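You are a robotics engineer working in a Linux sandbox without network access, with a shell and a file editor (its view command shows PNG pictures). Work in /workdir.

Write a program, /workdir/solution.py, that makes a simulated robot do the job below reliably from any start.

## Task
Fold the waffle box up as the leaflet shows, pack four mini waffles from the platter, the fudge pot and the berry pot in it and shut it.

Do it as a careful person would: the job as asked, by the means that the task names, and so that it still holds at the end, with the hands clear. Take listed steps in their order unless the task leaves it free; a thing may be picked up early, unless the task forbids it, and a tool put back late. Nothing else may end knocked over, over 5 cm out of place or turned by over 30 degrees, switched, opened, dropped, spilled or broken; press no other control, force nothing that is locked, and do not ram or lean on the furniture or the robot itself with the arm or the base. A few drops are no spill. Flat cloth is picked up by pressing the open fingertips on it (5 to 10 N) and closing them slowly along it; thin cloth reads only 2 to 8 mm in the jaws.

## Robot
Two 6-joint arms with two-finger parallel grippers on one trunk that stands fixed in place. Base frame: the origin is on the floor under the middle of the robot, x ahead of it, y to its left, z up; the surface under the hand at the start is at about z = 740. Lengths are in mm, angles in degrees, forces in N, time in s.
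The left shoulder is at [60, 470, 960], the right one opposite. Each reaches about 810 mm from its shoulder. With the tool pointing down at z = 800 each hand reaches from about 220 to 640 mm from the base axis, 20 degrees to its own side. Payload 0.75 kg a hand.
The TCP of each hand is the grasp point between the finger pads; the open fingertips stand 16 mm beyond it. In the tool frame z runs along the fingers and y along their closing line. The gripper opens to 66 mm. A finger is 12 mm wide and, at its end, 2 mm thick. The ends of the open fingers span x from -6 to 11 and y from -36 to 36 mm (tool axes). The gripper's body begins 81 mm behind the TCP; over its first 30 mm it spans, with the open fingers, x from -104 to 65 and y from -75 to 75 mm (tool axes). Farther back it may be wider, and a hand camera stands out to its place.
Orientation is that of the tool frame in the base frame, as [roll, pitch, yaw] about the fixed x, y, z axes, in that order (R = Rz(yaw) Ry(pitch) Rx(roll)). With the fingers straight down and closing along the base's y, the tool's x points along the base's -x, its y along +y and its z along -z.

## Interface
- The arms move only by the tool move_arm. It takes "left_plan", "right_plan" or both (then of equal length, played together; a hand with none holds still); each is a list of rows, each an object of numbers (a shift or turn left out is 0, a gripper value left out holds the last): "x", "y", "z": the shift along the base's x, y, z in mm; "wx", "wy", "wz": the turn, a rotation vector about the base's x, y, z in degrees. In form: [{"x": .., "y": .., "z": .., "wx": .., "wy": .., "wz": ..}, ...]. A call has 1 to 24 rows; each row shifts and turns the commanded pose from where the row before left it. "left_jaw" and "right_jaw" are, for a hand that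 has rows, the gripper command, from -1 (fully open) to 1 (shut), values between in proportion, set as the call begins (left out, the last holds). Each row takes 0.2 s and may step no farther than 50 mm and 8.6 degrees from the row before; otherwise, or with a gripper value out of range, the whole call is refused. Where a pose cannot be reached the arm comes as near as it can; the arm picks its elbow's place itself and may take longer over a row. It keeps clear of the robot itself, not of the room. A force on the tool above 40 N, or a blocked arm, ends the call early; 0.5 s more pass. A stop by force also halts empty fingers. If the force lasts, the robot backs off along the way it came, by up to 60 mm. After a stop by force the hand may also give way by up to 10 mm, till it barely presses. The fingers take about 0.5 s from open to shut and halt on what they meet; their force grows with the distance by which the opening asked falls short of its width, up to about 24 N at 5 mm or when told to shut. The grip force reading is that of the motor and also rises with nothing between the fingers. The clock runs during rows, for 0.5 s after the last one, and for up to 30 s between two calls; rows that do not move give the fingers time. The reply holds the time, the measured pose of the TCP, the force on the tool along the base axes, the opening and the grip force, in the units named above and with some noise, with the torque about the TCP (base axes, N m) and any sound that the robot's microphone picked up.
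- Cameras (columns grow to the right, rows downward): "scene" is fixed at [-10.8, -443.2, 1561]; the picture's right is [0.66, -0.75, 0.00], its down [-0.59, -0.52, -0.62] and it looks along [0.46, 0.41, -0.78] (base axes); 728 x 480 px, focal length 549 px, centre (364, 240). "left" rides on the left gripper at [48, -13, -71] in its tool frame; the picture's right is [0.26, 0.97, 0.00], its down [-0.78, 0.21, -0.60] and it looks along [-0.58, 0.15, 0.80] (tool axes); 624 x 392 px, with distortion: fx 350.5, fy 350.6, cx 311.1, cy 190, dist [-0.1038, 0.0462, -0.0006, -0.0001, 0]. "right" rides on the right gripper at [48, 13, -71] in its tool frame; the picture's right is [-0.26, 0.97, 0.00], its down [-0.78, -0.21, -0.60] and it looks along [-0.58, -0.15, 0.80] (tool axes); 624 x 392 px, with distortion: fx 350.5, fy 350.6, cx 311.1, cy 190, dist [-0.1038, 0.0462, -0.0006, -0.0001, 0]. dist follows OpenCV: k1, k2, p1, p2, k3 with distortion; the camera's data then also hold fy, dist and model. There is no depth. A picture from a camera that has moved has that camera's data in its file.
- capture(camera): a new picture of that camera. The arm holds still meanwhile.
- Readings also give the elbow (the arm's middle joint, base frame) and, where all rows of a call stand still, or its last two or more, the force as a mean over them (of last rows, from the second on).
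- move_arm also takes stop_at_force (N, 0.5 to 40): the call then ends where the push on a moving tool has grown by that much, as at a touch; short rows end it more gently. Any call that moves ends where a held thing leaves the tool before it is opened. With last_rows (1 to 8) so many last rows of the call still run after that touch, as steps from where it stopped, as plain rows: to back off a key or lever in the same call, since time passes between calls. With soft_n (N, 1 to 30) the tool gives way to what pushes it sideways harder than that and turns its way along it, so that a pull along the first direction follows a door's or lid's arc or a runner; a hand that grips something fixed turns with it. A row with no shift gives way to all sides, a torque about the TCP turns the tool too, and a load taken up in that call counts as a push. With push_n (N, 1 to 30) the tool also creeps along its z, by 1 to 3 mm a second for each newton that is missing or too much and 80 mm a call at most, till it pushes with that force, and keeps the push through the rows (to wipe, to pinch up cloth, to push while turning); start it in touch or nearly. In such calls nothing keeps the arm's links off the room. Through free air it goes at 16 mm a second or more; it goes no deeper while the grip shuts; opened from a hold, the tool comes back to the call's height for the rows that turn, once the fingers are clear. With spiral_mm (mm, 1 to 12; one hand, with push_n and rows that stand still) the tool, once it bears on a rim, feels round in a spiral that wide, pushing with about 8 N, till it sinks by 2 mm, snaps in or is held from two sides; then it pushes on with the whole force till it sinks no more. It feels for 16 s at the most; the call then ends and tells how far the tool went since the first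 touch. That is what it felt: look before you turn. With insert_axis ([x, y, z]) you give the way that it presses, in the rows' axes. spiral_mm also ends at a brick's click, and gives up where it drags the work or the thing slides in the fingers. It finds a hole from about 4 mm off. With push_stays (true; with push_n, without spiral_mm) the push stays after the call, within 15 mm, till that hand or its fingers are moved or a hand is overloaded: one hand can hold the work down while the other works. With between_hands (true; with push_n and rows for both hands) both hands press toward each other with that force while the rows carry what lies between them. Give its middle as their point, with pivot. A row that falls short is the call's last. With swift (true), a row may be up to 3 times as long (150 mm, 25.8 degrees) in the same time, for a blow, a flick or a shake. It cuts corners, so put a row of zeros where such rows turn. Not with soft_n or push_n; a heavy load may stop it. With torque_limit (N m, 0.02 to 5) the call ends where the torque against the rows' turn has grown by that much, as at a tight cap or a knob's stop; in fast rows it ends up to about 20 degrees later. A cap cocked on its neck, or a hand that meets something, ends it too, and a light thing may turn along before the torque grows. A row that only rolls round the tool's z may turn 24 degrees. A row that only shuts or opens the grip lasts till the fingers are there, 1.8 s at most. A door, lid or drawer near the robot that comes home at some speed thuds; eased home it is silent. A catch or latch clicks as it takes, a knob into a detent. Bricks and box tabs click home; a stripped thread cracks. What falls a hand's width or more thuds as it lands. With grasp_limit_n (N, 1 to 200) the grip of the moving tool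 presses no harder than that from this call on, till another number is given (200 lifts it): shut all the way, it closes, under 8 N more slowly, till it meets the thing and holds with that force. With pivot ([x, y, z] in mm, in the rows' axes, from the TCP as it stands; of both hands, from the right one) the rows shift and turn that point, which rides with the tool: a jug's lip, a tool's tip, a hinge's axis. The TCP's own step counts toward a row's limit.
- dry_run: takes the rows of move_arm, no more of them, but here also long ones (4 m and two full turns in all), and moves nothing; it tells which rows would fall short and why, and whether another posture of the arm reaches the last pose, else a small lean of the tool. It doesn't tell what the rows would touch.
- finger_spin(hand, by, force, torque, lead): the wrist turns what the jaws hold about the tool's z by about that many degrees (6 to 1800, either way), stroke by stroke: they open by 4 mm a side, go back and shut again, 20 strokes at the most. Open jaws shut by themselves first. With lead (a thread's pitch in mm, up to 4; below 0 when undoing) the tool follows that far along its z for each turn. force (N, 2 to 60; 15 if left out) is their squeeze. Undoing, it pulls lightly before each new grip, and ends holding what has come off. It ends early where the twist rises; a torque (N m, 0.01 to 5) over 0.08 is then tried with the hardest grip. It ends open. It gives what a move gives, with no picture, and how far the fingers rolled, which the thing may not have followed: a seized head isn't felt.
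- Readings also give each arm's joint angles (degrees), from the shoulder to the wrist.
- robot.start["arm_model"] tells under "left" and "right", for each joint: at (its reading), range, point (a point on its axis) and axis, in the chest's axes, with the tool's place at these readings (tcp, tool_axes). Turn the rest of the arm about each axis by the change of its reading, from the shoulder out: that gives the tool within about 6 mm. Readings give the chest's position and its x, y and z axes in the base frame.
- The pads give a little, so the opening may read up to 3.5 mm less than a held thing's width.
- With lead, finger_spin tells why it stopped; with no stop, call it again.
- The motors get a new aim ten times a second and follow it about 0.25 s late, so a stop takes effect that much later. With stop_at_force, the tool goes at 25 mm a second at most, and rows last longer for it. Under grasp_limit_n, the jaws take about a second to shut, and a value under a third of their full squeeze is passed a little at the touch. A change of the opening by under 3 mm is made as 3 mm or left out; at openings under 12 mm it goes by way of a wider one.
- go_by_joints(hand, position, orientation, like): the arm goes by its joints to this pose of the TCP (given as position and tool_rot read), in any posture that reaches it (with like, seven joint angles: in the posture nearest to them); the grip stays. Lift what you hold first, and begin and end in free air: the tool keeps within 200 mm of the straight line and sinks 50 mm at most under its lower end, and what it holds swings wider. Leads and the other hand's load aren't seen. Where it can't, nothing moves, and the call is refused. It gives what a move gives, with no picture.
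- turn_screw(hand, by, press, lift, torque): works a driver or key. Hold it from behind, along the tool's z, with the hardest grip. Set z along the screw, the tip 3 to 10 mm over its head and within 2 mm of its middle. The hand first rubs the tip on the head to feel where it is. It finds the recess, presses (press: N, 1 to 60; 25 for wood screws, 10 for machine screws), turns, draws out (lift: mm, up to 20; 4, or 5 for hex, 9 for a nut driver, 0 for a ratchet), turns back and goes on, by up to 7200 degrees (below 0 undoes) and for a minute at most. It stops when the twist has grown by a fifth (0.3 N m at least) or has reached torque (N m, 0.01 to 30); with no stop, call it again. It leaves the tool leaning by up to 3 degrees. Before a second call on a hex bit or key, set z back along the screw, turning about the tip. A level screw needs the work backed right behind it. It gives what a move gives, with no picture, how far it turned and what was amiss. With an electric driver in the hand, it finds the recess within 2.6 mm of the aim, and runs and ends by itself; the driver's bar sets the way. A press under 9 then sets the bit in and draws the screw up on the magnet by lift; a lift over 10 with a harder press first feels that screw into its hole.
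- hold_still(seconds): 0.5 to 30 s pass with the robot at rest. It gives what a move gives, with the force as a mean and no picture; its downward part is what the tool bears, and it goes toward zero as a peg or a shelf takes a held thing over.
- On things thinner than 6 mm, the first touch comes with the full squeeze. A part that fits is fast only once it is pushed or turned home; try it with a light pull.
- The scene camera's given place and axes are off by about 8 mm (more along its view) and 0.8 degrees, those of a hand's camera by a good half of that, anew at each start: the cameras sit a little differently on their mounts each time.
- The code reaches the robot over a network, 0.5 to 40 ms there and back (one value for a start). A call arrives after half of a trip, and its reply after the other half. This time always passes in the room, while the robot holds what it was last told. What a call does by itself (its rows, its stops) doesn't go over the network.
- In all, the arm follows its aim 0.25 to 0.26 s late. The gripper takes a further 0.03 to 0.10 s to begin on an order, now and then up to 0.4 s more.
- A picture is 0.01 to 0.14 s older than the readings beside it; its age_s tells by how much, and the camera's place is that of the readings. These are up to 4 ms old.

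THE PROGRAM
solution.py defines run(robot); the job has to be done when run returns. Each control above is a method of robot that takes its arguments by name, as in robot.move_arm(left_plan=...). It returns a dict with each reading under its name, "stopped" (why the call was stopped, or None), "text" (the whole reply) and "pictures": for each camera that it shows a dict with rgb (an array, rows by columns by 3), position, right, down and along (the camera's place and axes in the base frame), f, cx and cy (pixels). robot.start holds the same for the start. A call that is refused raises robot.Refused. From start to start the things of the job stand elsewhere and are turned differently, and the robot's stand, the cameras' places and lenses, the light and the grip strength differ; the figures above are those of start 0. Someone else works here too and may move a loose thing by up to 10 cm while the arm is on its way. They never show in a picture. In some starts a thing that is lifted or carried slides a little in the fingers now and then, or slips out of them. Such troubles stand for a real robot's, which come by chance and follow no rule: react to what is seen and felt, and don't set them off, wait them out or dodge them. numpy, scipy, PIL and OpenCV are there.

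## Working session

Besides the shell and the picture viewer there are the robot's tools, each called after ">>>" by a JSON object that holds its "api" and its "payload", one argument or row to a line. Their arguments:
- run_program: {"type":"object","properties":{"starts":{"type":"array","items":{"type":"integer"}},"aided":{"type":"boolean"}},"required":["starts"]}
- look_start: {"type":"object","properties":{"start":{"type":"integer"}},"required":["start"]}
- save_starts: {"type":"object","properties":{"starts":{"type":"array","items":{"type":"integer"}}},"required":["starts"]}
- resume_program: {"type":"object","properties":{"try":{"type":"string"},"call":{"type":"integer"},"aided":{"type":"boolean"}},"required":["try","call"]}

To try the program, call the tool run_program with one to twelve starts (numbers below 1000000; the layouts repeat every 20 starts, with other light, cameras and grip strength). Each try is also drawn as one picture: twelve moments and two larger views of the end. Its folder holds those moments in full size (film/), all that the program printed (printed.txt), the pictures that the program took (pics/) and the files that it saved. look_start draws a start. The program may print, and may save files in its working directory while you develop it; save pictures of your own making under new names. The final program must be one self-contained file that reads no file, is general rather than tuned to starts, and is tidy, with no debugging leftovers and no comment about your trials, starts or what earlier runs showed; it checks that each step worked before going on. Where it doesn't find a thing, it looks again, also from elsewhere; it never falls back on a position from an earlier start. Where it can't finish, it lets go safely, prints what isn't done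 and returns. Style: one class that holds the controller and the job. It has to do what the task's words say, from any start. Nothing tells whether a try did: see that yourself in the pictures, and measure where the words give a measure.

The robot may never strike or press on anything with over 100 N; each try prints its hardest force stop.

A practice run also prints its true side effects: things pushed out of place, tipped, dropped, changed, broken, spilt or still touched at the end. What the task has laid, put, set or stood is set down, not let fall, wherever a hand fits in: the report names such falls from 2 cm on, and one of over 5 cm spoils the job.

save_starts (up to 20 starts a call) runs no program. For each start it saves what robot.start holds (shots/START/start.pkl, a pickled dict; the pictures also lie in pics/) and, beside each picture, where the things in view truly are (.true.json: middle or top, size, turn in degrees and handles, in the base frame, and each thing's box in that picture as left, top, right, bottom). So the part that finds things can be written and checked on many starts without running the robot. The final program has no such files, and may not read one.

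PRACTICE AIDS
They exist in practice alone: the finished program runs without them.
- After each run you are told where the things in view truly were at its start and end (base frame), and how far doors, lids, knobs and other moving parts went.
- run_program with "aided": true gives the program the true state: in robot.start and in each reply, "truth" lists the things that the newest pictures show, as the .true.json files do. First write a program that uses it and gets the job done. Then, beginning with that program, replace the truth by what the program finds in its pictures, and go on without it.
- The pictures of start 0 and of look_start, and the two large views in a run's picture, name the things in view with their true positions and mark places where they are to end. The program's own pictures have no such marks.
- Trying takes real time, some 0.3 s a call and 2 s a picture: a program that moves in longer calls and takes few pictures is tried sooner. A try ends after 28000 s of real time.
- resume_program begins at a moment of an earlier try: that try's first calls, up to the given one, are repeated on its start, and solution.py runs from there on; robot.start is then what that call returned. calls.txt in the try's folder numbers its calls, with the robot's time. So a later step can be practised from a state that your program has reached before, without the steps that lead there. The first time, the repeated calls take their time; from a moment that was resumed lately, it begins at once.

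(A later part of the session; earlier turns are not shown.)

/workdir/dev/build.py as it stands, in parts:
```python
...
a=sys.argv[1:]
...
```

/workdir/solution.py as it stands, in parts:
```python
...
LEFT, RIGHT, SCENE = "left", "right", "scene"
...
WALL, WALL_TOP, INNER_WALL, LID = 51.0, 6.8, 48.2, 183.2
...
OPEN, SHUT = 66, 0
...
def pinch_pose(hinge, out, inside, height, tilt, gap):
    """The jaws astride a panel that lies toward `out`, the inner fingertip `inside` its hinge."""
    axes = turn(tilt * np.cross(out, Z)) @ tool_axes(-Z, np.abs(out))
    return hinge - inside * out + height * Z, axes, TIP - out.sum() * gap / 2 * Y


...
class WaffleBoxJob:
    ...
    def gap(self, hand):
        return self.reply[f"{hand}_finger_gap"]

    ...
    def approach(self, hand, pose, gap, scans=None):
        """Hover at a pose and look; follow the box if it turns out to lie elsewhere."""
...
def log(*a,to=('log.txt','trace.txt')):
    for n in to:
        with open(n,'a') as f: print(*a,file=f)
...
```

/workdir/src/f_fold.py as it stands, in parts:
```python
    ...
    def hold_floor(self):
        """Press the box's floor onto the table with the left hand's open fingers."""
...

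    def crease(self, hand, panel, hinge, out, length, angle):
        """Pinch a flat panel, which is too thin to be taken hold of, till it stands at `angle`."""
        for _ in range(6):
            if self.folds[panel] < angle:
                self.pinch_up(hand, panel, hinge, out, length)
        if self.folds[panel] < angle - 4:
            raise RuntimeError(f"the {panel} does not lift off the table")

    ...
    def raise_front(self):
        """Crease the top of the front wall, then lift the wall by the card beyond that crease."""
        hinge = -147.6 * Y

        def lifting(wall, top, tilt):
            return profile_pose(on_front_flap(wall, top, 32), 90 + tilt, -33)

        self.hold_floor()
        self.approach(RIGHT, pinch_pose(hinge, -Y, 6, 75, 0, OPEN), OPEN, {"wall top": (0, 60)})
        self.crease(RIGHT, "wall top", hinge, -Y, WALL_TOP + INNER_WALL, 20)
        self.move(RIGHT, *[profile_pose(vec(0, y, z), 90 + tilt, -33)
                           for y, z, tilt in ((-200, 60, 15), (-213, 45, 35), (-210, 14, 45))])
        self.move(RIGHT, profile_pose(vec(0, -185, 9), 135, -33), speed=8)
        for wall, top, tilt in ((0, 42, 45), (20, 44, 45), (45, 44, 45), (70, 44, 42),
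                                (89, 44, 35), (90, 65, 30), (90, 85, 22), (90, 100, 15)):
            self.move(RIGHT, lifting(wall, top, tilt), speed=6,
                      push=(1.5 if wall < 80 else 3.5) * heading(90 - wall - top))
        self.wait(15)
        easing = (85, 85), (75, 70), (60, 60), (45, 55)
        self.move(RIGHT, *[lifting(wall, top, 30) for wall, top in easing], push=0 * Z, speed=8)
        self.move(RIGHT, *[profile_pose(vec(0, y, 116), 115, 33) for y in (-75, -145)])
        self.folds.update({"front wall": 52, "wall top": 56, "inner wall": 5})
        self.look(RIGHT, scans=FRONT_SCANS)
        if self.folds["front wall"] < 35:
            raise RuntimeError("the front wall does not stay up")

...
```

```bash
cd /workdir && diff /tmp/src_113/f_fold.py src/f_fold.py; cat dev/hooks.py dev/extra.py dev/build.py dev/sum.sh
```

```text
122c122
<         for count in range(6):
---
>         for _ in range(6):
124c124
<                 self.pinch_up(hand, panel, hinge, out, length, count == 0 and self.folds[panel] < 6)
---
>                 self.pinch_up(hand, panel, hinge, out, length)
128,130c128,132
<     def pinch_up(self, hand, panel, hinge, out, length, flat):
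<         """Press one fingertip down inside a hinge and lift the panel's edge with the other."""
<         level, tilt = -2.6, 25 if flat else 37
---
>     def pinch_up(self, hand, panel, hinge, out, length):
>         """Press one fingertip down inside a hinge and lift the panel's edge with the other.
> 
>         The edge hangs on the outer pad by friction; an inward pull adds to the squeeze there."""
>         level, tilt = -2.6, 37
142c144
<         self.move(hand, pose(3, level, span), gap=span - 8, grip=10 if flat else 14, rows=5)
---
>         self.move(hand, pose(3, level, span), gap=span - 10, grip=10, rows=5)
144,147c146,150
<         self.move(hand, *[pose(3, angle, span) for angle in steps(level, tilt, 8)], spin=2.5,
<                   push=(-16 if flat else -12) * Z)
<         if not flat:
<             self.wait(8)
---
>         self.move(hand, pose(3, level, span), push=-22 * Z - 10 * out, rows=3)
>         self.move(hand, *[pose(3, angle, span) for angle in steps(level, 20, 5)], spin=2.5)
>         self.move(hand, *[pose(3, angle, span) for angle in steps(20, tilt, 4)], spin=2.5,
>                   push=-14 * Z - 6 * out)
>         self.wait(8)


# ======================================================================= development hooks
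import pickle, os, traceback, zlib
np.set_printoptions(precision=1, suppress=True, linewidth=200)
TRUE_NAME = {'near side':'left side','far side':'right side','near front ear':'left front ear','far front ear':'right front ear','near back ear':'left back ear','far back ear':'right back ear','near wing':'left lid wing','far wing':'right lid wing','flap':'lid flap'}
SHORT = {'near side':'N','far side':'F','near front ear':'Nfe','far front ear':'Ffe','near back ear':'Nbe','far back ear':'Fbe','near wing':'Nw','far wing':'Fw','flap':'flap','front wall':'fw','wall top':'top','inner wall':'in','back wall':'bw','lid':'lid'}
class Spy:
    def __init__(c, robot): c._r=robot; c.n=0; c.Refused=robot.Refused; c.start=robot.start; c.truth={}; c.raw=None; c.t=0; c.things=[]
    def __getattr__(c, k):
        f=getattr(c._r,k)
        def g(**kw):
            c.n+=1
            try: r=f(**kw)
            except c.Refused as e: log('REFUSED',k,str(e)[:150]); raise
            c.t=r.get('t',c.t)
            if k=='capture':
                c.raw=r['pictures'][kw['camera']]; c.things=r.get('truth') or []
                for t in c.things: c.truth[t['name'].replace('waffle box ','')]=t
            if r.get('stopped'): log(f'  #{c.n} STOP',r['stopped'][:80])
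            if 'out of reach' in r.get('text',''): log(f'  #{c.n} SHORT',[l[:300] for l in r['text'].splitlines() if 'out of reach' in l])
            if r.get('heard'): log(f'  #{c.n} HEARD',r['heard'])
            return r
        return g
def log(*a,to=('log.txt','trace.txt')):
    for n in to:
        with open(n,'a') as f: print(*a,file=f)
class Dev(WaffleBoxJob):
    gauge=np.zeros(2)
    def picture(self, name):
        p=super().picture(name); r=self.robot
        rec={k:v for k,v in vars(p).items() if k not in('tone','hues')}; rec.update(n=r.n,palette=self.palettes[name],gap=None if name==SCENE else self.gap(name),truth=r.things)
        self.shots.append(rec)
        with open('shots.pkl','ab') as f: pickle.dump(dict(rec,state=self.state,by=[f.name for f in traceback.extract_stack() if f.name not in('picture','view','<listcomp>')][-1]),f)
        return p
    def versus(self):
        T=self.robot.truth; b=T.get('waffle box'); out=''
        if b: out+='d(%.1f %.1f %.1f|%d)'%(*(self.box-[*b['centre'][:2],b['yaw']]),b['tilt'])
        for n,s in SHORT.items():
            t=T.get(TRUE_NAME.get(n,n),{}).get('now'); e=self.state[FOLD[n]]
            if t is not None and (abs(t-self.told.get(n,0))>2.5 or abs(t-e)>4): out+=f' {s}={t:.0f}/{e:.0f}'; self.told[n]=t
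        return out
    def fit_box(self,*a):
        r=super().fit_box(*a); self.fits.append('%d:%d'%r[1:]); return r
    def look(self,*hands,scans=None):
        self.robot.truth={}; self.shots=[]; self.fits=[]; before=(self.state.copy(),dict(self.folds))
        try: return super().look(*hands,scans=scans)
        finally:
            log(f'  #{self.robot.n} t{self.robot.t:.0f} look {"".join(h[0] for h in hands)} (%.0f %.0f %.0f)'%tuple(self.box),self.versus(),*self.fits,self.held() if self.load else '')
            self.mark(f'n{self.robot.n}')
            with open('looks.pkl','ab') as f: pickle.dump(dict(n=self.robot.n,shots=self.shots,before=before,scans=scans,state=self.state,truth=self.robot.truth),f)
    def peek(self,tag='',cam=SCENE):
        self.robot.truth={}; self.robot.capture(camera=cam); T=self.robot.truth; b=T.get('waffle box')
        log(f'  #{self.robot.n} peek',tag,b and (b['centre'][:2],b['yaw'],b['tilt']),' '.join(f"{s}={T[TRUE_NAME.get(n,n)]['now']:.0f}" for n,s in SHORT.items() if abs(T.get(TRUE_NAME.get(n,n),{}).get('now',0))>2))
    def calibrate(self):
        self.shots=[]
        try: super().calibrate()
        finally:
            log('  cal',self.versus(),self.error(LEFT),self.error(RIGHT),self.state[ERRORS[SCENE]])
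            pickle.dump(self.shots,open(f'cal{self.robot.n}.pkl','wb'))
    def rep(self,hand,tag=''):
        a=linkage(hand,self.true_joints(hand),self.error(hand)); B=turn(-self.box[2]*Z); g=self.gap(hand)
        tips=[B@(a.tcp+a.tool@(TIP+k*g/2*Y)-vec(*self.box[:2],TABLE)) for k in (1,-1)]
        I=lambda v,f='%.1f':','.join(f%x for x in v)
        log(f'    #{self.robot.n}',tag,hand[0],*map(I,tips[:1+(g>9)]),'g',g,'%.0f'%self.reply[hand+'_finger_force'],'F',I(B@self.reply[hand+'_contact_force'],'%.0f'),'lag',I(B@self.lag(hand),'%.0f'),to=['trace.txt'])
    def play(self,paths,*a,**k):
        try: return super().play(paths,*a,**k)
        finally:
            f=[f for f in traceback.extract_stack() if f.name not in('play','follow','move','swing','shift','clamp','settle')][-1]
            if getattr(self,'quiet',None) is not None: self.quiet.append(self.reply['right_contact_force'][2])
            else:
                for h in paths: self.rep(h,f'{f.name}:{f.lineno}')
            if getattr(self,'trace',None): self.peek(cam=SCENE if self.trace is True else self.trace)
    def check_hold(self,hand,thickness=2):
        log(f'  #{self.robot.n} hold {hand[0]} gap',self.gap(hand),'lag',turn(-self.box[2]*Z)@self.lag(hand)); super().check_hold(hand,thickness)
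    def logged(self,step):
        def f():
            try: step()
            except RuntimeError as e: log('ERR',*[f'{f.name}:{f.lineno}' for f in traceback.extract_tb(e.__traceback__)[1:]],str(e)[:90]); raise
        return f
    def goods_truth(self):
        return ' '.join(t['name'][0]+'(%.0f %.0f %.0f|%.0f %d)'%(*self.in_box_frame(vec(*t['centre'][:2])+self.gauge),t['centre'][2]-740,wrap(t['yaw']-self.box[2],90),t['tilt']) for t in self.robot.things if 'mini' in t['name'] or 'pot' in t['name'])
    def say(self,things): return ' '.join(t.kind.name[0]+'(%.0f %.0f|%.0f)'%(*self.in_box_frame(t.frame),wrap(t.frame[2]-self.box[2],90)) for t in things)
    def look_in_box(self,n):
        r=super().look_in_box(n); b=self.robot.truth.get('waffle box')
        if b: self.gauge=self.box[:2]-b['centre'][:2]
        log('    in box',self.say(r)); log('      true',self.goods_truth()); return r
    def seek(self,kind):
        r=super().seek(kind); log(f'    #{self.robot.n} seek',self.say(r)); log('      true',self.goods_truth(),to=['trace.txt']); return r
    def pick_up(self,thing,az):
        super().pick_up(thing,az); log(f'    #{self.robot.n} pick',self.say([thing]),'az %.0f'%az,'h',thing.height,self.gap(RIGHT))
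    def sight(self,thing,camera,within):
        look=thing.kind.outside; seen=fit_thing(look,thing.frame,thing.height,camera,likeness(look,camera))
        log(f'    #{self.robot.n} sight',seen and (seen.frame-thing.frame)[:2],to=['trace.txt']); return super().sight(thing,camera,within)
    def feel_down(self,pose,frame):
        self.quiet=[]
        try: r=None; r=super().feel_down(pose,frame); return r
        finally: q=self.quiet; self.quiet=None; log(f'    #{self.robot.n} felt',r if r is None else '%.1f'%r,'F',*q); self.rep(RIGHT,'felt')
    def held(self):
        a=linkage(RIGHT,self.true_joints(RIGHT),self.error(RIGHT)); tip=a.tcp+a.tool@vec(3.5,0,16)
        T=[t for t in self.robot.things if 'mini' in t['name'] or 'pot' in t['name']]
        if not T: return ''
        t=min(T,key=lambda t:np.linalg.norm(vec(*t['centre'])-tip))
        return ' held(%.0f %.0f %.0f|%d) g%.0f'%(*((vec(*t['centre'])+np.r_[self.gauge,0]-tip)@turn(self.box[2]*Z)),t['tilt'],self.gap(RIGHT))
    def put_down(self,slot):
        if EXTRA.get((self.no,'put')) and not getattr(self,'faked',0): self.faked=1; self.state[0]+=8
        super().put_down(slot); log(f'    #{self.robot.n} put',slot[:2],'held at',self.goods_truth(),to=['trace.txt']); log('    put',slot[:2],to=['log.txt'])
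    def mark(self,i):
        pickle.dump(({k:v for k,v in vars(self).items() if k not in('robot','shots','reply','no','trace','load','packed')},{k:v for k,v in self.reply.items() if k!='pictures'},self.robot.n),open(f'mark{i}.pkl','wb'))
def run(robot):
    job=Dev(Spy(robot)); job.told={}; job.shots=[]; first=0
    job.no=int(re.findall(r'start(\d+)',os.getcwd())[-1]); RESUME=RESUMES.get(job.no); log('clock',__import__('time').strftime('%H:%M:%S'))
    if RESUME:
        first=RESUME[1]; d,job.reply,job.robot.n=pickle.load(open(f'/workdir/runs/{RESUME[0]}/mark{first}.pkl','rb')); vars(job).update(d)
    else: job.begin()
    plan=job.plan(); job.trace=None
    if isinstance(first,str):
        job.folds.update({n:job.state[FOLD[n]] for n in CARD.names})
        try: first=trial(job)
        except Exception as e: log(*[f'{f.name}:{f.lineno}' for f in traceback.extract_tb(e.__traceback__)],repr(e)[:90]); print('FAILED',repr(e)[:90]); first=None
        if first is None: job.mark(f'n{job.robot.n}'); job.peek('end'); return
    for i in range(first,min(len(plan),LAST+1)):
        job.mark(i); log(f'== {i} #{job.robot.n} t{job.robot.t:.0f}',plan[i][0])
        try:
            if (job.no,i) in EXTRA: log('EXTRA'); EXTRA[job.no,i](job)
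            if not job.attempt(plan[i][0],job.logged(plan[i][1]),plan[i][2]): print('GAVE UP',i,plan[i][0]); log('GAVE UP'); break
        except Exception as e:
            log(*[f'{f.name}:{f.lineno}' for f in traceback.extract_tb(e.__traceback__)],repr(e)[:90]); print('FAILED',i,plan[i][0],repr(e)[:90]); break
    else: job.mark(i+1); log(f'== {i+1} #{job.robot.n} end'); print('done')
    job.peek('end')
EXTRA={}
"""build.py final | dev [LAST] [RUN STAGE]..."""
import sys,glob,pickle
a=sys.argv[1:]
src=''.join(open(f).read() for f in sorted(glob.glob('/workdir/src/[a-h]_*.py')))
if a[0]=='final': src+=open('/workdir/src/z_main.py').read()
else:
    res={int(r.split('start')[1]):(r,int(m) if m.isdigit() else m) for r,m in zip(a[2::2],a[3::2])}
    src+=f'RESUMES={res!r}; LAST={int(a[1]) if len(a)>1 else 99}\n'+open('/workdir/dev/hooks.py').read()
    src+=open('/workdir/dev/extra.py').read()
    if any(isinstance(m,str) for r,m in res.values()): src+=open('/workdir/dev/trial.py').read()
    for r,m in res.values(): print('resume',r,'call',pickle.load(open(f'/workdir/runs/{r}/mark{m}.pkl','rb'))[2])
compile(src,'solution.py','exec'); open('/workdir/solution.py','w').write(src); print(src.count('\n'),'lines')
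#!/bin/bash
# summary of a multi-start run: sum.sh RUN
for d in runs/$1_start*; do
  echo "--- $d $(grep -E '^== ' $d/log.txt | tail -1 | cut -c1-40) | $(tail -1 $d/log.txt | sed -E 's/.*peek end//' | cut -c1-110)"
  grep -E 'ERR|STOP|SHORT|REFUSED|GAVE|Error' $d/log.txt | grep -v 'held thing left' | cut -c1-170 | head -${2:-6}
done
```

```bash
cd /workdir && cat dev/pinch.py dev/pe.py; for d in runs/117_start* runs/116_start*; do echo $d; cat $d/pinch.txt | cut -c1-220 | tail -22; done | head -120
```

```text
# ---- pinch practice
def true_angle(job,panel):
    job.robot.truth={}; job.robot.capture(camera=SCENE); T=job.robot.truth; b=T.get('waffle box')
    return T.get(TRUE_NAME.get(panel,panel),{}).get('now',np.nan), b
def test_pinch(self,hand,panel,hinge,out,length,inside=8.5,grip=10,short=8,p0=18,p1=16,tilt=25,spin=2.5,level=-2.6,fine=0,wait=0,land=60,grip2=0,pull=0):
    landing=min(inside,land-length); o=[]
    def pose(height, angle, gap, inside=inside): return pinch_pose(hinge, out, inside, height, angle, gap)
    def note(tag,look=True):
        a=linkage(hand,self.true_joints(hand),self.error(hand)); g=self.gap(hand)
        ang,b=true_angle(self,panel) if look else (np.nan,None)
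        if b is not None:
            if tag=='p': self.g0=self.box-[*b['centre'][:2],b['yaw']]
            self.fr=self.g0+[*b['centre'][:2],b['yaw']]
        fr=self.fr; B=turn(-fr[2]*Z)
        tips=[B@(a.tcp+a.tool@(TIP+k*g/2*Y)-vec(*fr[:2],TABLE)) for k in (1,-1)]; tips.sort(key=lambda t:t@out)
        o.append('%s a%.0f g%.1f/%.0f in%.1f z%.1f,%.1f F%.0f'%(tag,ang,g,self.reply[hand+'_finger_force'],(hinge-tips[0])@out,tips[0][2],tips[1][2],self.reply[hand+'_contact_force'][2]))
    self.move(hand, pose(9, level, OPEN, landing), gap=OPEN)
    self.settle(hand)
    self.move(hand, pose(4.5, level, OPEN, landing), pose(3, level, OPEN), speed=3)
    self.move(hand, push=-p0 * Z, rows=4); note('p')
    span = inside + length * cos(self.folds[panel])
    self.move(hand, pose(3, level, span), gap=span - short, grip=grip, rows=5); note('c')
    span = self.gap(hand)
    if grip2: self.move(hand, pose(3, level, span), gap=span - short, grip=grip2, rows=4, push=-p1*Z-pull*out); note('g')
    if fine:
        for k,angle in enumerate(steps(level,tilt,fine)):
            self.move(hand,pose(3,angle,span),spin=spin,push=-p1*Z-pull*out); note('%.0f:'%angle)
    else:
        self.move(hand, *[pose(3, angle, span) for angle in steps(level, tilt, 8)], spin=spin, push=-p1 * Z-pull*out); note('t')
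    if wait: self.wait(wait)
    span = min(OPEN, self.gap(hand) + 5)
    self.move(hand, pose(3, tilt - 4, span), pose(3, tilt - 8, span), pose(4, tilt - 8, span), gap=span, grip=FULL_GRIP, push=0 * Z, spin=4)
    self.move(hand, *[pose(7, angle, OPEN) for angle in np.linspace(tilt - 8, 0, 4)], pose(45, 0, OPEN), gap=OPEN, spin=5)
    self.look(hand, scans={panel: (0, 60)})
    t=self.robot.truth.get(TRUE_NAME.get(panel,panel),{}).get('now',np.nan)
    log(panel[:4],grip2,pull,p1,'rest %.0f/%.0f |'%(t,self.folds[panel]),(' | ' if not fine else '\n      ').join(o),to=['pinch.txt'])
    return t
def run(robot):
    job=Dev(Spy(robot)); job.told={}; job.shots=[]; job.trace=None
    job.no=int(re.findall(r'start(\d+)',os.getcwd())[-1]); job.mark=lambda i:None
    d=pickle.load(open(f'/workdir/runs/{112 if job.no<112 else 113}_start{job.no}/mark1.pkl','rb'))[0]
    job.state=d['state']; job.palettes=d['palettes']; job.begin()
    try: experiment(job)
    except RuntimeError as e: log('ERR',e,to=['pinch.txt'])
def side(job,sx,variants,goal=FOR_SIDES,y=70):
    panel, hinge = f"{SIDES[sx]} side", vec(sx * SIDE_HINGE, y, 0)
    job.drag_blank(goal,2)
    job.approach(LEFT, pinch_pose(hinge, sx * X, 6, 75, 0, OPEN), OPEN, {panel: (0, 20)})
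    for v in variants:
        if test_pinch(job,LEFT,panel,hinge,sx*X,WALL,**v)>4: break
def experiment(job):
    base=job.wait
    def wait(s):
        g=job.gap(job.hand); f=job.reply[job.hand+'_finger_force']; a,b=true_angle(job,job.panel); job.o=f'max {a:.0f} g{g:.0f}/{f:.0f}'; base(s)
    job.wait=wait; pinch=job.pinch_up
    def pinch_up(hand,panel,*a):
        job.hand,job.panel=hand,panel; b=job.box; pinch(hand,panel,*a)
        log(panel[:4],job.o,'rest %.0f'%job.folds[panel],'moved',job.box-b,to=['pinch.txt'])
    job.pinch_up=pinch_up
    job.drag_blank(FOR_SIDES+12*X, 2)
    for sx in (1,-1):
        panel, hinge = f"{SIDES[sx]} side", vec(sx * SIDE_HINGE, 70, 0)
        job.approach(LEFT, pinch_pose(hinge, sx * X, 6, 75, 0, OPEN), OPEN, {panel: (0, 20)})
        job.pinch_up(LEFT, panel, hinge, sx * X, WALL)
runs/117_start102
far  max 40 g51/3 rest 19 moved [-9.6  0.7 -0.2]
near max 42 g51/5 rest 19 moved [10.4 -1.3  0.3]
runs/117_start119
far  max 8 g49/0 rest 10 moved [-3.7 -2.6  0.4]
near max 15 g48/0 rest 15 moved [ 8.3  0.6 -0.3]
runs/117_start120
far  max 8 g48/0 rest 9 moved [-7.9 -0.8  0.4]
near max 42 g51/4 rest 19 moved [ 8.3 -1.6 -0.1]
runs/117_start121
far  max 12 g49/0 rest 11 moved [-5.1 -1.7  0.2]
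near max 44 g53/4 rest 18 moved [ 8.1 -1.1  0.1]
runs/116_start102
near max 15 g48/0 rest 15 moved [ 9.5 -0.6  0.3]
near max 57 g47/5 rest 31 moved [ 4.4 -0.4  0.3]
far  max 11 g48/0 rest 12 moved [-6.1  0.6  0.5]
far  max 48 g49/2 rest 23 moved [-8.9  0.2  0.3]
far  max 67 g43/0 rest 37 moved [-6.7 -0.4 -0.2]
wall max 16 g55/5 rest 12 moved [0.3 0.2 0.1]
wall max 4 g52/0 rest 16 moved [0.2 0.4 0.1]
wall max 18 g51/0 rest 28 moved [ 0.1  0.7 -0. ]
runs/116_start114
ERR the box is not seen as it should be
runs/116_start119
near max 12 g48/0 rest 12 moved [ 7.2 -0.6 -0.1]
near max 56 g49/3 rest 30 moved [4.2 0.  0.1]
far  max 4 g48/0 rest 5 moved [-5.9  0.9  0.5]
far  max 11 g48/0 rest 12 moved [-7.5 -0.6  0.7]
far  max 54 g49/1 rest 28 moved [-7.8 -0.6  0.7]
wall max 14 g53/0 rest 12 moved [0.2 0.5 0. ]
wall max 15 g52/0 rest 25 moved [ 0.2  0.7 -0.1]
runs/116_start120
near max 16 g47/0 rest 16 moved [ 9.9 -2.5  0.3]
near max 57 g46/5 rest 32 moved [ 8.7 -2.3  0.3]
far  max 4 g51/0 rest 5 moved [-4.1 -0.7  0.4]
far  max 43 g50/2 rest 20 moved [-5.8 -0.2  0.8]
far  max 63 g45/1 rest 36 moved [-6.4  0.4 -0.2]
wall max 16 g55/4 rest 13 moved [-0.1  0.4  0.1]
wall max 3 g50/0 rest 15 moved [0.1 0.4 0. ]
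wall max 3 g50/0 rest 17 moved [-0.1  0.1 -0. ]
wall max 4 g52/0 rest 17 moved [0.1 0.2 0. ]
wall max 17 g51/0 rest 28 moved [-0.1  0.2 -0. ]
runs/116_start121
near max 44 g53/4 rest 20 moved [ 5.2 -1.3  0.2]
near max 67 g46/3 rest 36 moved [ 8.3 -1.5  0.4]
far  max 6 g48/0 rest 6 moved [-6.4 -1.   0.3]
far  max 46 g51/2 rest 22 moved [-5.9 -0.6  0.5]
far  max 66 g44/0 rest 38 moved [-3.8  1.   0.4]
wall max 14 g55/8 rest 13 moved [0.4 0.2 0. ]
wall max 16 g52/0 rest 25 moved [ 0.2  0.4 -0. ]
```

```bash
cd /workdir && python3 - <<'EOF'
p='src/f_fold.py'; s=open(p).read()
old=s[s.index('    def crease(self'):s.index('        level, tilt = -2.6, 37')]
new='''    def crease(self, hand, panel, hinge, out, length, angle, pull=10):
        """Pinch a flat panel, which is too thin to be taken hold of, till it stands at `angle`."""
        for _ in range(7):
            if self.folds[panel] < angle:
                self.pinch_up(hand, panel, hinge, out, length, pull)
                pull = 10 if self.folds[panel] > 6 else min(10, pull + 3)
        if self.folds[panel] < angle - 4:
            raise RuntimeError(f"the {panel} does not lift off the table")

    def pinch_up(self, hand, panel, hinge, out, length, pull):
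        """Press one fingertip down inside a hinge and lift the panel's edge with the other.

        The edge hangs on the outer pad by friction; an inward pull adds to the squeeze there."""
'''
s=s.replace(old,new)
s=s.replace("push=-22 * Z - 10 * out, rows=3)","push=-22 * Z - pull * out, rows=3)").replace("push=-14 * Z - 6 * out)","push=-14 * Z - 0.6 * pull * out)")
s=s.replace('''self.crease(RIGHT, "wall top", hinge, -Y, WALL_TOP + INNER_WALL, 20)''','''self.crease(RIGHT, "wall top", hinge, -Y, WALL_TOP + INNER_WALL, 20, pull=0)''')
s=s.replace('''        """Crease the top of the front wall, then lift the wall by the card beyond that crease."""
''','''        """Crease the top of the front wall, then lift the wall by the card beyond that crease.

        The first squeeze is light: a hard one breaks the inner wall's crease instead."""
''')
open(p,'w').write(s)
EOF
cat > dev/pe.py <<'EOF'
def experiment(job):
    base=job.wait
    def both():
        job.robot.truth={}; job.robot.capture(camera=SCENE); T=job.robot.truth
        return 'top %.0f in %.0f'%tuple(T.get(n,{}).get('now',np.nan) for n in('wall top','inner wall'))
    def wait(s):
        g=job.gap(job.hand); f=job.reply[job.hand+'_finger_force']; job.o=f'max {both()} g{g:.0f}/{f:.0f}'; base(s)
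    job.wait=wait; pinch=job.pinch_up
    def pinch_up(hand,panel,*a):
        job.hand,job.panel=hand,panel; b=job.box; pinch(hand,panel,*a)
        log('pull',a[-1],job.o,'rest %.0f'%job.folds[panel],both(),to=['pinch.txt'])
    job.pinch_up=pinch_up
    hinge=-147.6*Y
    job.hold_floor()
    job.approach(RIGHT, pinch_pose(hinge, -Y, 6, 75, 0, OPEN), OPEN, {"wall top": (0, 60)})
    job.crease(RIGHT, "wall top", hinge, -Y, WALL_TOP + INNER_WALL, 20, pull=0)
EOF
sed -i 's/job.state=d\[.state.\]; job.palettes=d\[.palettes.\]/job.state=d["state"]/' dev/pinch.py
python3 dev/build.py dev && cat dev/pinch.py dev/pe.py >> solution.py
```

```text
1877 lines
```

>>> {"api": "run_program", "payload": {
  "starts": [119,120,102,121],
  "aided": true
}}

```text
start 119: the program ran to its end; ended at 88 s after 60 calls; force stops 0; side effects: wx box is still touched; picture: runs/118_start119/film.png
truly, at the start (base frame, mm): waffle box middle [451.0, 22.0, 741.0], turned -5.0 degrees; mini waffle middle [465.0, -320.0, 758.0], turned -80.0 degrees; waffle box inside top [451.0, 23.0, 743.0], turned -5.0 degrees; mini waffle middle [379.0, -331.0, 758.0], turned -86.0 degrees; mini waffle middle [455.0, -237.0, 758.0], turned -85.0 degrees; mini waffle middle [369.0, -247.0, 758.0], turned -81.0 degrees; fudge pot middle [540.0, -227.0, 764.0], turned -74.0 degrees; berry pot middle [550.0, -310.0, 764.0], turned -94.0 degrees; waffle box left side middle [334.0, 31.0, 741.0], turned to 0.0 degrees (shut 90.0, open 0.0); waffle box left front ear middle [325.0, -91.0, 741.0], turned to -0.0 degrees (shut 90.0, open 0.0); waffle box left back ear middle [344.0, 153.0, 741.0], turned to 0.0 degrees (shut 90.0, open 0.0); waffle box front wall middle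 [441.0, -100.0, 741.0], turned to -0.0 degrees (shut 90.0, open 0.0); waffle box back wall middle [461.0, 144.0, 741.0], turned to -0.0 degrees (shut 90.0, open 0.0); waffle box wall top middle [439.0, -129.0, 741.0], turned to -0.0 degrees (shut 90.0, open 0.0); platter middle [459.0, -279.0, 744.0], turned -83.0 degrees; waffle box inner wall middle [437.0, -157.0, 741.0], turned to 0.0 degrees (shut 90.0, open 0.0)
truly, at the end (base frame, mm): waffle box middle [366.0, 47.0, 741.0], turned -9.0 degrees; mini waffle middle [465.0, -320.0, 758.0], turned -80.0 degrees; waffle box inside top [366.0, 48.0, 743.0], turned -9.0 degrees; mini waffle middle [379.0, -331.0, 758.0], turned -86.0 degrees; mini waffle middle [455.0, -237.0, 758.0], turned -85.0 degrees; mini waffle middle [369.0, -247.0, 758.0], turned -81.0 degrees; fudge pot middle [540.0, -227.0, 764.0], turned -74.0 degrees; berry pot middle [550.0, -310.0, 764.0], turned -94.0 degrees; waffle box inner wall middle [339.0, -128.0, 754.0], turned to 5.9 degrees (shut 90.0, open 0.0); waffle box back wall middle [384.0, 168.0, 741.0], turned to 0.1 degrees (shut 90.0, open 0.0); waffle box wall top middle [343.0, -102.0, 743.0], turned to 19.1 degrees (shut 90.0, open 0.0); waffle box front wall middle [347.0, -74.0, 741.0], turned to -0.0 degrees (shut 90.0, open 0.0); waffle box left back ear middle [268.0, 185.0, 742.0], turned to 0.1 degrees (shut 90.0, open 0.0); waffle box right back ear middle [500.0, 150.0, 742.0], turned to 0.1 degrees (shut 90.0, open 0.0); waffle box left side middle [250.0, 64.0, 742.0], turned to 0.1 degrees (shut 90.0, open 0.0); waffle box right side middle [481.0, 29.0, 742.0], turned to 0.1 degrees (shut 90.0, open 0.0)
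truly, parts that move: waffle box left side turns from 90 (shut) to 0 (open) degrees: 0 at the start, 0 to 0.1 on the way, 0.1 at the end; waffle box left front ear turns from 90 (shut) to 0 (open) degrees: -0 at the start, -0 to 0.1 on the way, 0.1 at the end; waffle box left back ear turns from 90 (shut) to 0 (open) degrees: 0 at the start, 0 to 0.1 on the way, 0.1 at the end; waffle box front wall turns from 90 (shut) to 0 (open) degrees: -0 at the start, -0.3 to -0 on the way, -0 at the end; waffle box back wall turns from 90 (shut) to 0 (open) degrees: -0 at the start, -0.1 to 0.1 on the way, 0.1 at the end; waffle box wall top turns from 90 (shut) to 0 (open) degrees: -0 at the start, -0 to 40.3 on the way, 19.1 at the end; waffle box inner wall turns from 90 (shut) to 0 (open) degrees: 0 at the start, 0 to 18.7 on the way, 5.9 at the end; waffle box left lid wing turns from 90 (shut) to 0 (open) degrees: 0 at the start, 0 to 0.2 on the way, 0.2 at the end

start 120: the program ran to its end; ended at 89 s after 57 calls; force stops 0; side effects: wx box is still touched; picture: runs/118_start120/film.png
truly, at the start (base frame, mm): waffle box middle [478.0, 57.0, 741.0], turned 1.0 degrees; mini waffle middle [482.0, -252.0, 758.0], turned -79.0 degrees; waffle box inside top [478.0, 59.0, 743.0], turned 1.0 degrees; mini waffle middle [417.0, -353.0, 758.0], turned -80.0 degrees; mini waffle middle [501.0, -334.0, 758.0], turned -74.0 degrees; mini waffle middle [398.0, -272.0, 758.0], turned -75.0 degrees; fudge pot middle [566.0, -233.0, 764.0], turned -68.0 degrees; berry pot middle [585.0, -315.0, 764.0], turned -88.0 degrees; platter middle [490.0, -293.0, 744.0], turned -77.0 degrees; waffle box left side middle [361.0, 55.0, 741.0], turned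 to 0.0 degrees (shut 90.0, open 0.0); waffle box left front ear middle [363.0, -67.0, 741.0], turned to -0.0 degrees (shut 90.0, open 0.0); waffle box inner wall middle [481.0, -123.0, 741.0], turned to 0.0 degrees (shut 90.0, open 0.0); waffle box left back ear middle [359.0, 177.0, 741.0], turned to 0.0 degrees (shut 90.0, open 0.0); waffle box wall top middle [480.0, -94.0, 741.0], turned to -0.0 degrees (shut 90.0, open 0.0); waffle box front wall middle [480.0, -65.0, 741.0], turned to -0.0 degrees (shut 90.0, open 0.0); waffle box back wall middle [476.0, 179.0, 741.0], turned to -0.0 degrees (shut 90.0, open 0.0)
truly, at the end (base frame, mm): waffle box middle [359.0, 51.0, 741.0], turned -8.0 degrees; mini waffle middle [482.0, -252.0, 758.0], turned -79.0 degrees; waffle box inside top [359.0, 52.0, 743.0], turned -8.0 degrees; mini waffle middle [417.0, -353.0, 758.0], turned -80.0 degrees; mini waffle middle [501.0, -334.0, 758.0], turned -74.0 degrees; mini waffle middle [398.0, -272.0, 758.0], turned -75.0 degrees; fudge pot middle [566.0, -233.0, 764.0], turned -68.0 degrees; berry pot middle [585.0, -315.0, 764.0], turned -88.0 degrees; waffle box inner wall middle [334.0, -124.0, 755.0], turned to 6.5 degrees (shut 90.0, open 0.0); waffle box back wall middle [376.0, 172.0, 741.0], turned to 0.1 degrees (shut 90.0, open 0.0); waffle box wall top middle [337.0, -99.0, 743.0], turned to 20.3 degrees (shut 90.0, open 0.0); waffle box front wall middle [341.0, -70.0, 741.0], turned to -0.0 degrees (shut 90.0, open 0.0); waffle box right back ear middle [491.0, 155.0, 742.0], turned to 0.1 degrees (shut 90.0, open 0.0); waffle box left back ear middle [260.0, 188.0, 742.0], turned to 0.1 degrees (shut 90.0, open 0.0); waffle box right side middle [475.0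, 34.0, 742.0], turned to 0.1 degrees (shut 90.0, open 0.0); waffle box left side middle [242.0, 67.0, 742.0], turned to 0.2 degrees (shut 90.0, open 0.0)
truly, parts that move: waffle box left side turns from 90 (shut) to 0 (open) degrees: 0 at the start, 0 to 0.2 on the way, 0.2 at the end; waffle box left front ear turns from 90 (shut) to 0 (open) degrees: -0 at the start, -0 to 0.1 on the way, 0.1 at the end; waffle box inner wall turns from 90 (shut) to 0 (open) degrees: 0 at the start, 0 to 18.2 on the way, 6.5 at the end; waffle box left back ear turns from 90 (shut) to 0 (open) degrees: 0 at the start, 0 to 0.1 on the way, 0.1 at the end; waffle box wall top turns from 90 (shut) to 0 (open) degrees: -0 at the start, -0 to 41 on the way, 20.3 at the end; waffle box front wall turns from 90 (shut) to 0 (open) degrees: -0 at the start, -0.2 to 0.5 on the way, -0 at the end; waffle box back wall turns from 90 (shut) to 0 (open) degrees: -0 at the start, -0.1 to 0.1 on the way, 0.1 at the end; waffle box left lid wing turns from 90 (shut) to 0 (open) degrees: 0 at the start, 0 to 0.3 on the way, 0.3 at the end

start 102: the program ran to its end; ended at 85 s after 55 calls; force stops 0; side effects: wx box is still touched; picture: runs/118_start102/film.png
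truly, at the start (base frame, mm): waffle box middle [441.0, 104.0, 741.0], turned -8.0 degrees; mini waffle middle [466.0, -248.0, 758.0], turned -94.0 degrees; waffle box inside top [441.0, 106.0, 743.0], turned -8.0 degrees; mini waffle middle [378.0, -329.0, 758.0], turned -95.0 degrees; mini waffle middle [464.0, -332.0, 758.0], turned -89.0 degrees; mini waffle middle [381.0, -245.0, 758.0], turned -90.0 degrees; fudge pot middle [552.0, -251.0, 764.0], turned -83.0 degrees; berry pot middle [550.0, -335.0, 764.0], turned -103.0 degrees; platter middle [464.0, -290.0, 744.0], turned -92.0 degrees; waffle box left front ear middle [307.0, 0.0, 741.0], turned to -0.0 degrees (shut 90.0, open 0.0); waffle box left side middle [325.0, 121.0, 741.0], turned to 0.0 degrees (shut 90.0, open 0.0); waffle box front wall middle [423.0, -17.0, 741.0], turned to -0.0 degrees (shut 90.0, open 0.0); waffle box wall top middle [419.0, -45.0, 741.0], turned to -0.0 degrees (shut 90.0, open 0.0); waffle box inner wall middle [415.0, -74.0, 741.0], turned to 0.0 degrees (shut 90.0, open 0.0); waffle box left back ear middle [342.0, 241.0, 741.0], turned to 0.0 degrees (shut 90.0, open 0.0); waffle box right front ear middle [539.0, -34.0, 741.0], turned to -0.0 degrees (shut 90.0, open 0.0)
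truly, at the end (base frame, mm): waffle box middle [363.0, 48.0, 741.0], turned -9.0 degrees; mini waffle middle [466.0, -248.0, 758.0], turned -94.0 degrees; waffle box inside top [363.0, 50.0, 743.0], turned -9.0 degrees; mini waffle middle [378.0, -329.0, 758.0], turned -95.0 degrees; mini waffle middle [464.0, -332.0, 758.0], turned -89.0 degrees; mini waffle middle [381.0, -245.0, 758.0], turned -90.0 degrees; fudge pot middle [552.0, -251.0, 764.0], turned -83.0 degrees; berry pot middle [550.0, -335.0, 764.0], turned -103.0 degrees; waffle box inner wall middle [336.0, -126.0, 755.0], turned to 5.6 degrees (shut 90.0, open 0.0); waffle box back wall middle [382.0, 169.0, 741.0], turned to 0.1 degrees (shut 90.0, open 0.0); waffle box wall top middle [340.0, -101.0, 743.0], turned to 20.8 degrees (shut 90.0, open 0.0); waffle box front wall middle [344.0, -73.0, 741.0], turned to -0.0 degrees (shut 90.0, open 0.0); waffle box left back ear middle [266.0, 186.0, 742.0], turned to 0.1 degrees (shut 90.0, open 0.0); waffle box right back ear middle [497.0, 151.0, 742.0], turned to 0.1 degrees (shut 90.0, open 0.0); waffle box left side middle [247.0, 66.0, 742.0], turned to 0.1 degrees (shut 90.0, open 0.0); waffle box right side middle [479.0, 30.0, 742.0], turned to 0.1 degrees (shut 90.0, open 0.0)
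truly, parts that move: waffle box left front ear turns from 90 (shut) to 0 (open) degrees: -0 at the start, -0 to 0.1 on the way, 0 at the end; waffle box left side turns from 90 (shut) to 0 (open) degrees: 0 at the start, 0 to 0.1 on the way, 0.1 at the end; waffle box front wall turns from 90 (shut) to 0 (open) degrees: -0 at the start, -0.2 to 0.7 on the way, -0 at the end; waffle box wall top turns from 90 (shut) to 0 (open) degrees: -0 at the start, -0 to 42 on the way, 20.8 at the end; waffle box inner wall turns from 90 (shut) to 0 (open) degrees: 0 at the start, 0 to 17.4 on the way, 5.6 at the end; waffle box left back ear turns from 90 (shut) to 0 (open) degrees: 0 at the start, 0 to 0.1 on the way, 0.1 at the end; waffle box right front ear turns from 90 (shut) to 0 (open) degrees: -0 at the start, -0 to -0 on the way, 0 at the end; waffle box left lid wing turns from 90 (shut) to 0 (open) degrees: 0 at the start, 0 to 0.2 on the way, 0.2 at the end

start 121: the program ran to its end; ended at 87 s after 57 calls; force stops 0; side effects: wx box is still touched; picture: runs/118_start121/film.png
truly, at the start (base frame, mm): waffle box middle [486.0, 53.0, 741.0], turned -7.0 degrees; mini waffle middle [416.0, -368.0, 758.0], turned -79.0 degrees; waffle box inside top [486.0, 55.0, 743.0], turned -7.0 degrees; mini waffle middle [479.0, -266.0, 758.0], turned -78.0 degrees; mini waffle middle [499.0, -348.0, 758.0], turned -73.0 degrees; mini waffle middle [395.0, -287.0, 758.0], turned -74.0 degrees; fudge pot middle [562.0, -245.0, 764.0], turned -67.0 degrees; berry pot middle [582.0, -327.0, 764.0], turned -87.0 degrees; waffle box left front ear middle [355.0, -55.0, 741.0], turned to -0.0 degrees (shut 90.0, open 0.0); waffle box left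 side middle [369.0, 66.0, 741.0], turned to 0.0 degrees (shut 90.0, open 0.0); waffle box front wall middle [472.0, -69.0, 741.0], turned to -0.0 degrees (shut 90.0, open 0.0); waffle box wall top middle [468.0, -97.0, 741.0], turned to -0.0 degrees (shut 90.0, open 0.0); waffle box left back ear middle [383.0, 187.0, 741.0], turned to 0.0 degrees (shut 90.0, open 0.0); platter middle [488.0, -307.0, 744.0], turned -76.0 degrees; waffle box inner wall middle [465.0, -126.0, 741.0], turned to 0.0 degrees (shut 90.0, open 0.0); waffle box back wall middle [500.0, 174.0, 741.0], turned to -0.0 degrees (shut 90.0, open 0.0)
truly, at the end (base frame, mm): waffle box middle [368.0, 46.0, 741.0], turned -9.0 degrees; mini waffle middle [416.0, -368.0, 758.0], turned -79.0 degrees; waffle box inside top [368.0, 47.0, 743.0], turned -9.0 degrees; mini waffle middle [479.0, -266.0, 758.0], turned -78.0 degrees; mini waffle middle [499.0, -348.0, 758.0], turned -73.0 degrees; mini waffle middle [395.0, -287.0, 758.0], turned -74.0 degrees; fudge pot middle [562.0, -245.0, 764.0], turned -67.0 degrees; berry pot middle [582.0, -327.0, 764.0], turned -87.0 degrees; waffle box inner wall middle [340.0, -128.0, 755.0], turned to 19.4 degrees (shut 90.0, open 0.0); waffle box back wall middle [387.0, 166.0, 741.0], turned to 0.1 degrees (shut 90.0, open 0.0); waffle box wall top middle [344.0, -104.0, 742.0], turned to 10.2 degrees (shut 90.0, open 0.0); waffle box front wall middle [348.0, -75.0, 741.0], turned to -0.0 degrees (shut 90.0, open 0.0); waffle box right back ear middle [503.0, 147.0, 742.0], turned to 0.1 degrees (shut 90.0, open 0.0); waffle box left back ear middle [272.0, 184.0, 742.0], turned to 0.1 degrees (shut 90.0, open 0.0); waffle box right side middle [484.0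, 27.0, 742.0], turned to 0.1 degrees (shut 90.0, open 0.0); waffle box left side middle [252.0, 64.0, 742.0], turned to 0.1 degrees (shut 90.0, open 0.0)
truly, parts that move: waffle box left front ear turns from 90 (shut) to 0 (open) degrees: -0 at the start, -0 to 0.1 on the way, 0.1 at the end; waffle box left side turns from 90 (shut) to 0 (open) degrees: 0 at the start, 0 to 0.1 on the way, 0.1 at the end; waffle box front wall turns from 90 (shut) to 0 (open) degrees: -0 at the start, -0.2 to 2.2 on the way, -0 at the end; waffle box wall top turns from 90 (shut) to 0 (open) degrees: -0 at the start, -0 to 24.5 on the way, 10.2 at the end; waffle box left back ear turns from 90 (shut) to 0 (open) degrees: 0 at the start, 0 to 0.1 on the way, 0.1 at the end; waffle box inner wall turns from 90 (shut) to 0 (open) degrees: 0 at the start, 0 to 39.2 on the way, 19.4 at the end; waffle box back wall turns from 90 (shut) to 0 (open) degrees: -0 at the start, -0.1 to 0.1 on the way, 0.1 at the end; waffle box left lid wing turns from 90 (shut) to 0 (open) degrees: 0 at the start, 0 to 0.2 on the way, 0.2 at the end
```

```bash
cd /workdir && for d in runs/118_start*; do echo $d; cat $d/pinch.txt | cut -c1-220 | tail -22; done
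```

```text
runs/118_start102
pull 0 max top 30 in 15 g55/3 rest 12 top 12 in 2
pull 10 max top 42 in 17 g54/5 rest 25 top 21 in 6
runs/118_start119
pull 0 max top 27 in 15 g52/0 rest 12 top 10 in 2
pull 10 max top 40 in 19 g54/6 rest 24 top 19 in 6
runs/118_start120
pull 0 max top 28 in 15 g54/4 rest 13 top 11 in 2
pull 10 max top 41 in 18 g54/4 rest 27 top 20 in 6
runs/118_start121
pull 0 max top 20 in 26 g55/5 rest 14 top 6 in 10
pull 10 max top 24 in 39 g52/0 rest 28 top 10 in 19
```

```bash
cd /workdir && sed -i 's/WALL_TOP + INNER_WALL, 20, pull=0)/WALL_TOP + INNER_WALL, 20, pull=-2)/' src/f_fold.py && cat > dev/extra.py <<'EOF'
def hard(job):
    c=job.crease; job.crease=lambda *a,pull=10:c(*a,pull=10); job.mark=lambda i:None
EXTRA={(121,5):hard,(102,5):hard}
EOF
python3 dev/build.py dev
```

```text
1879 lines
```

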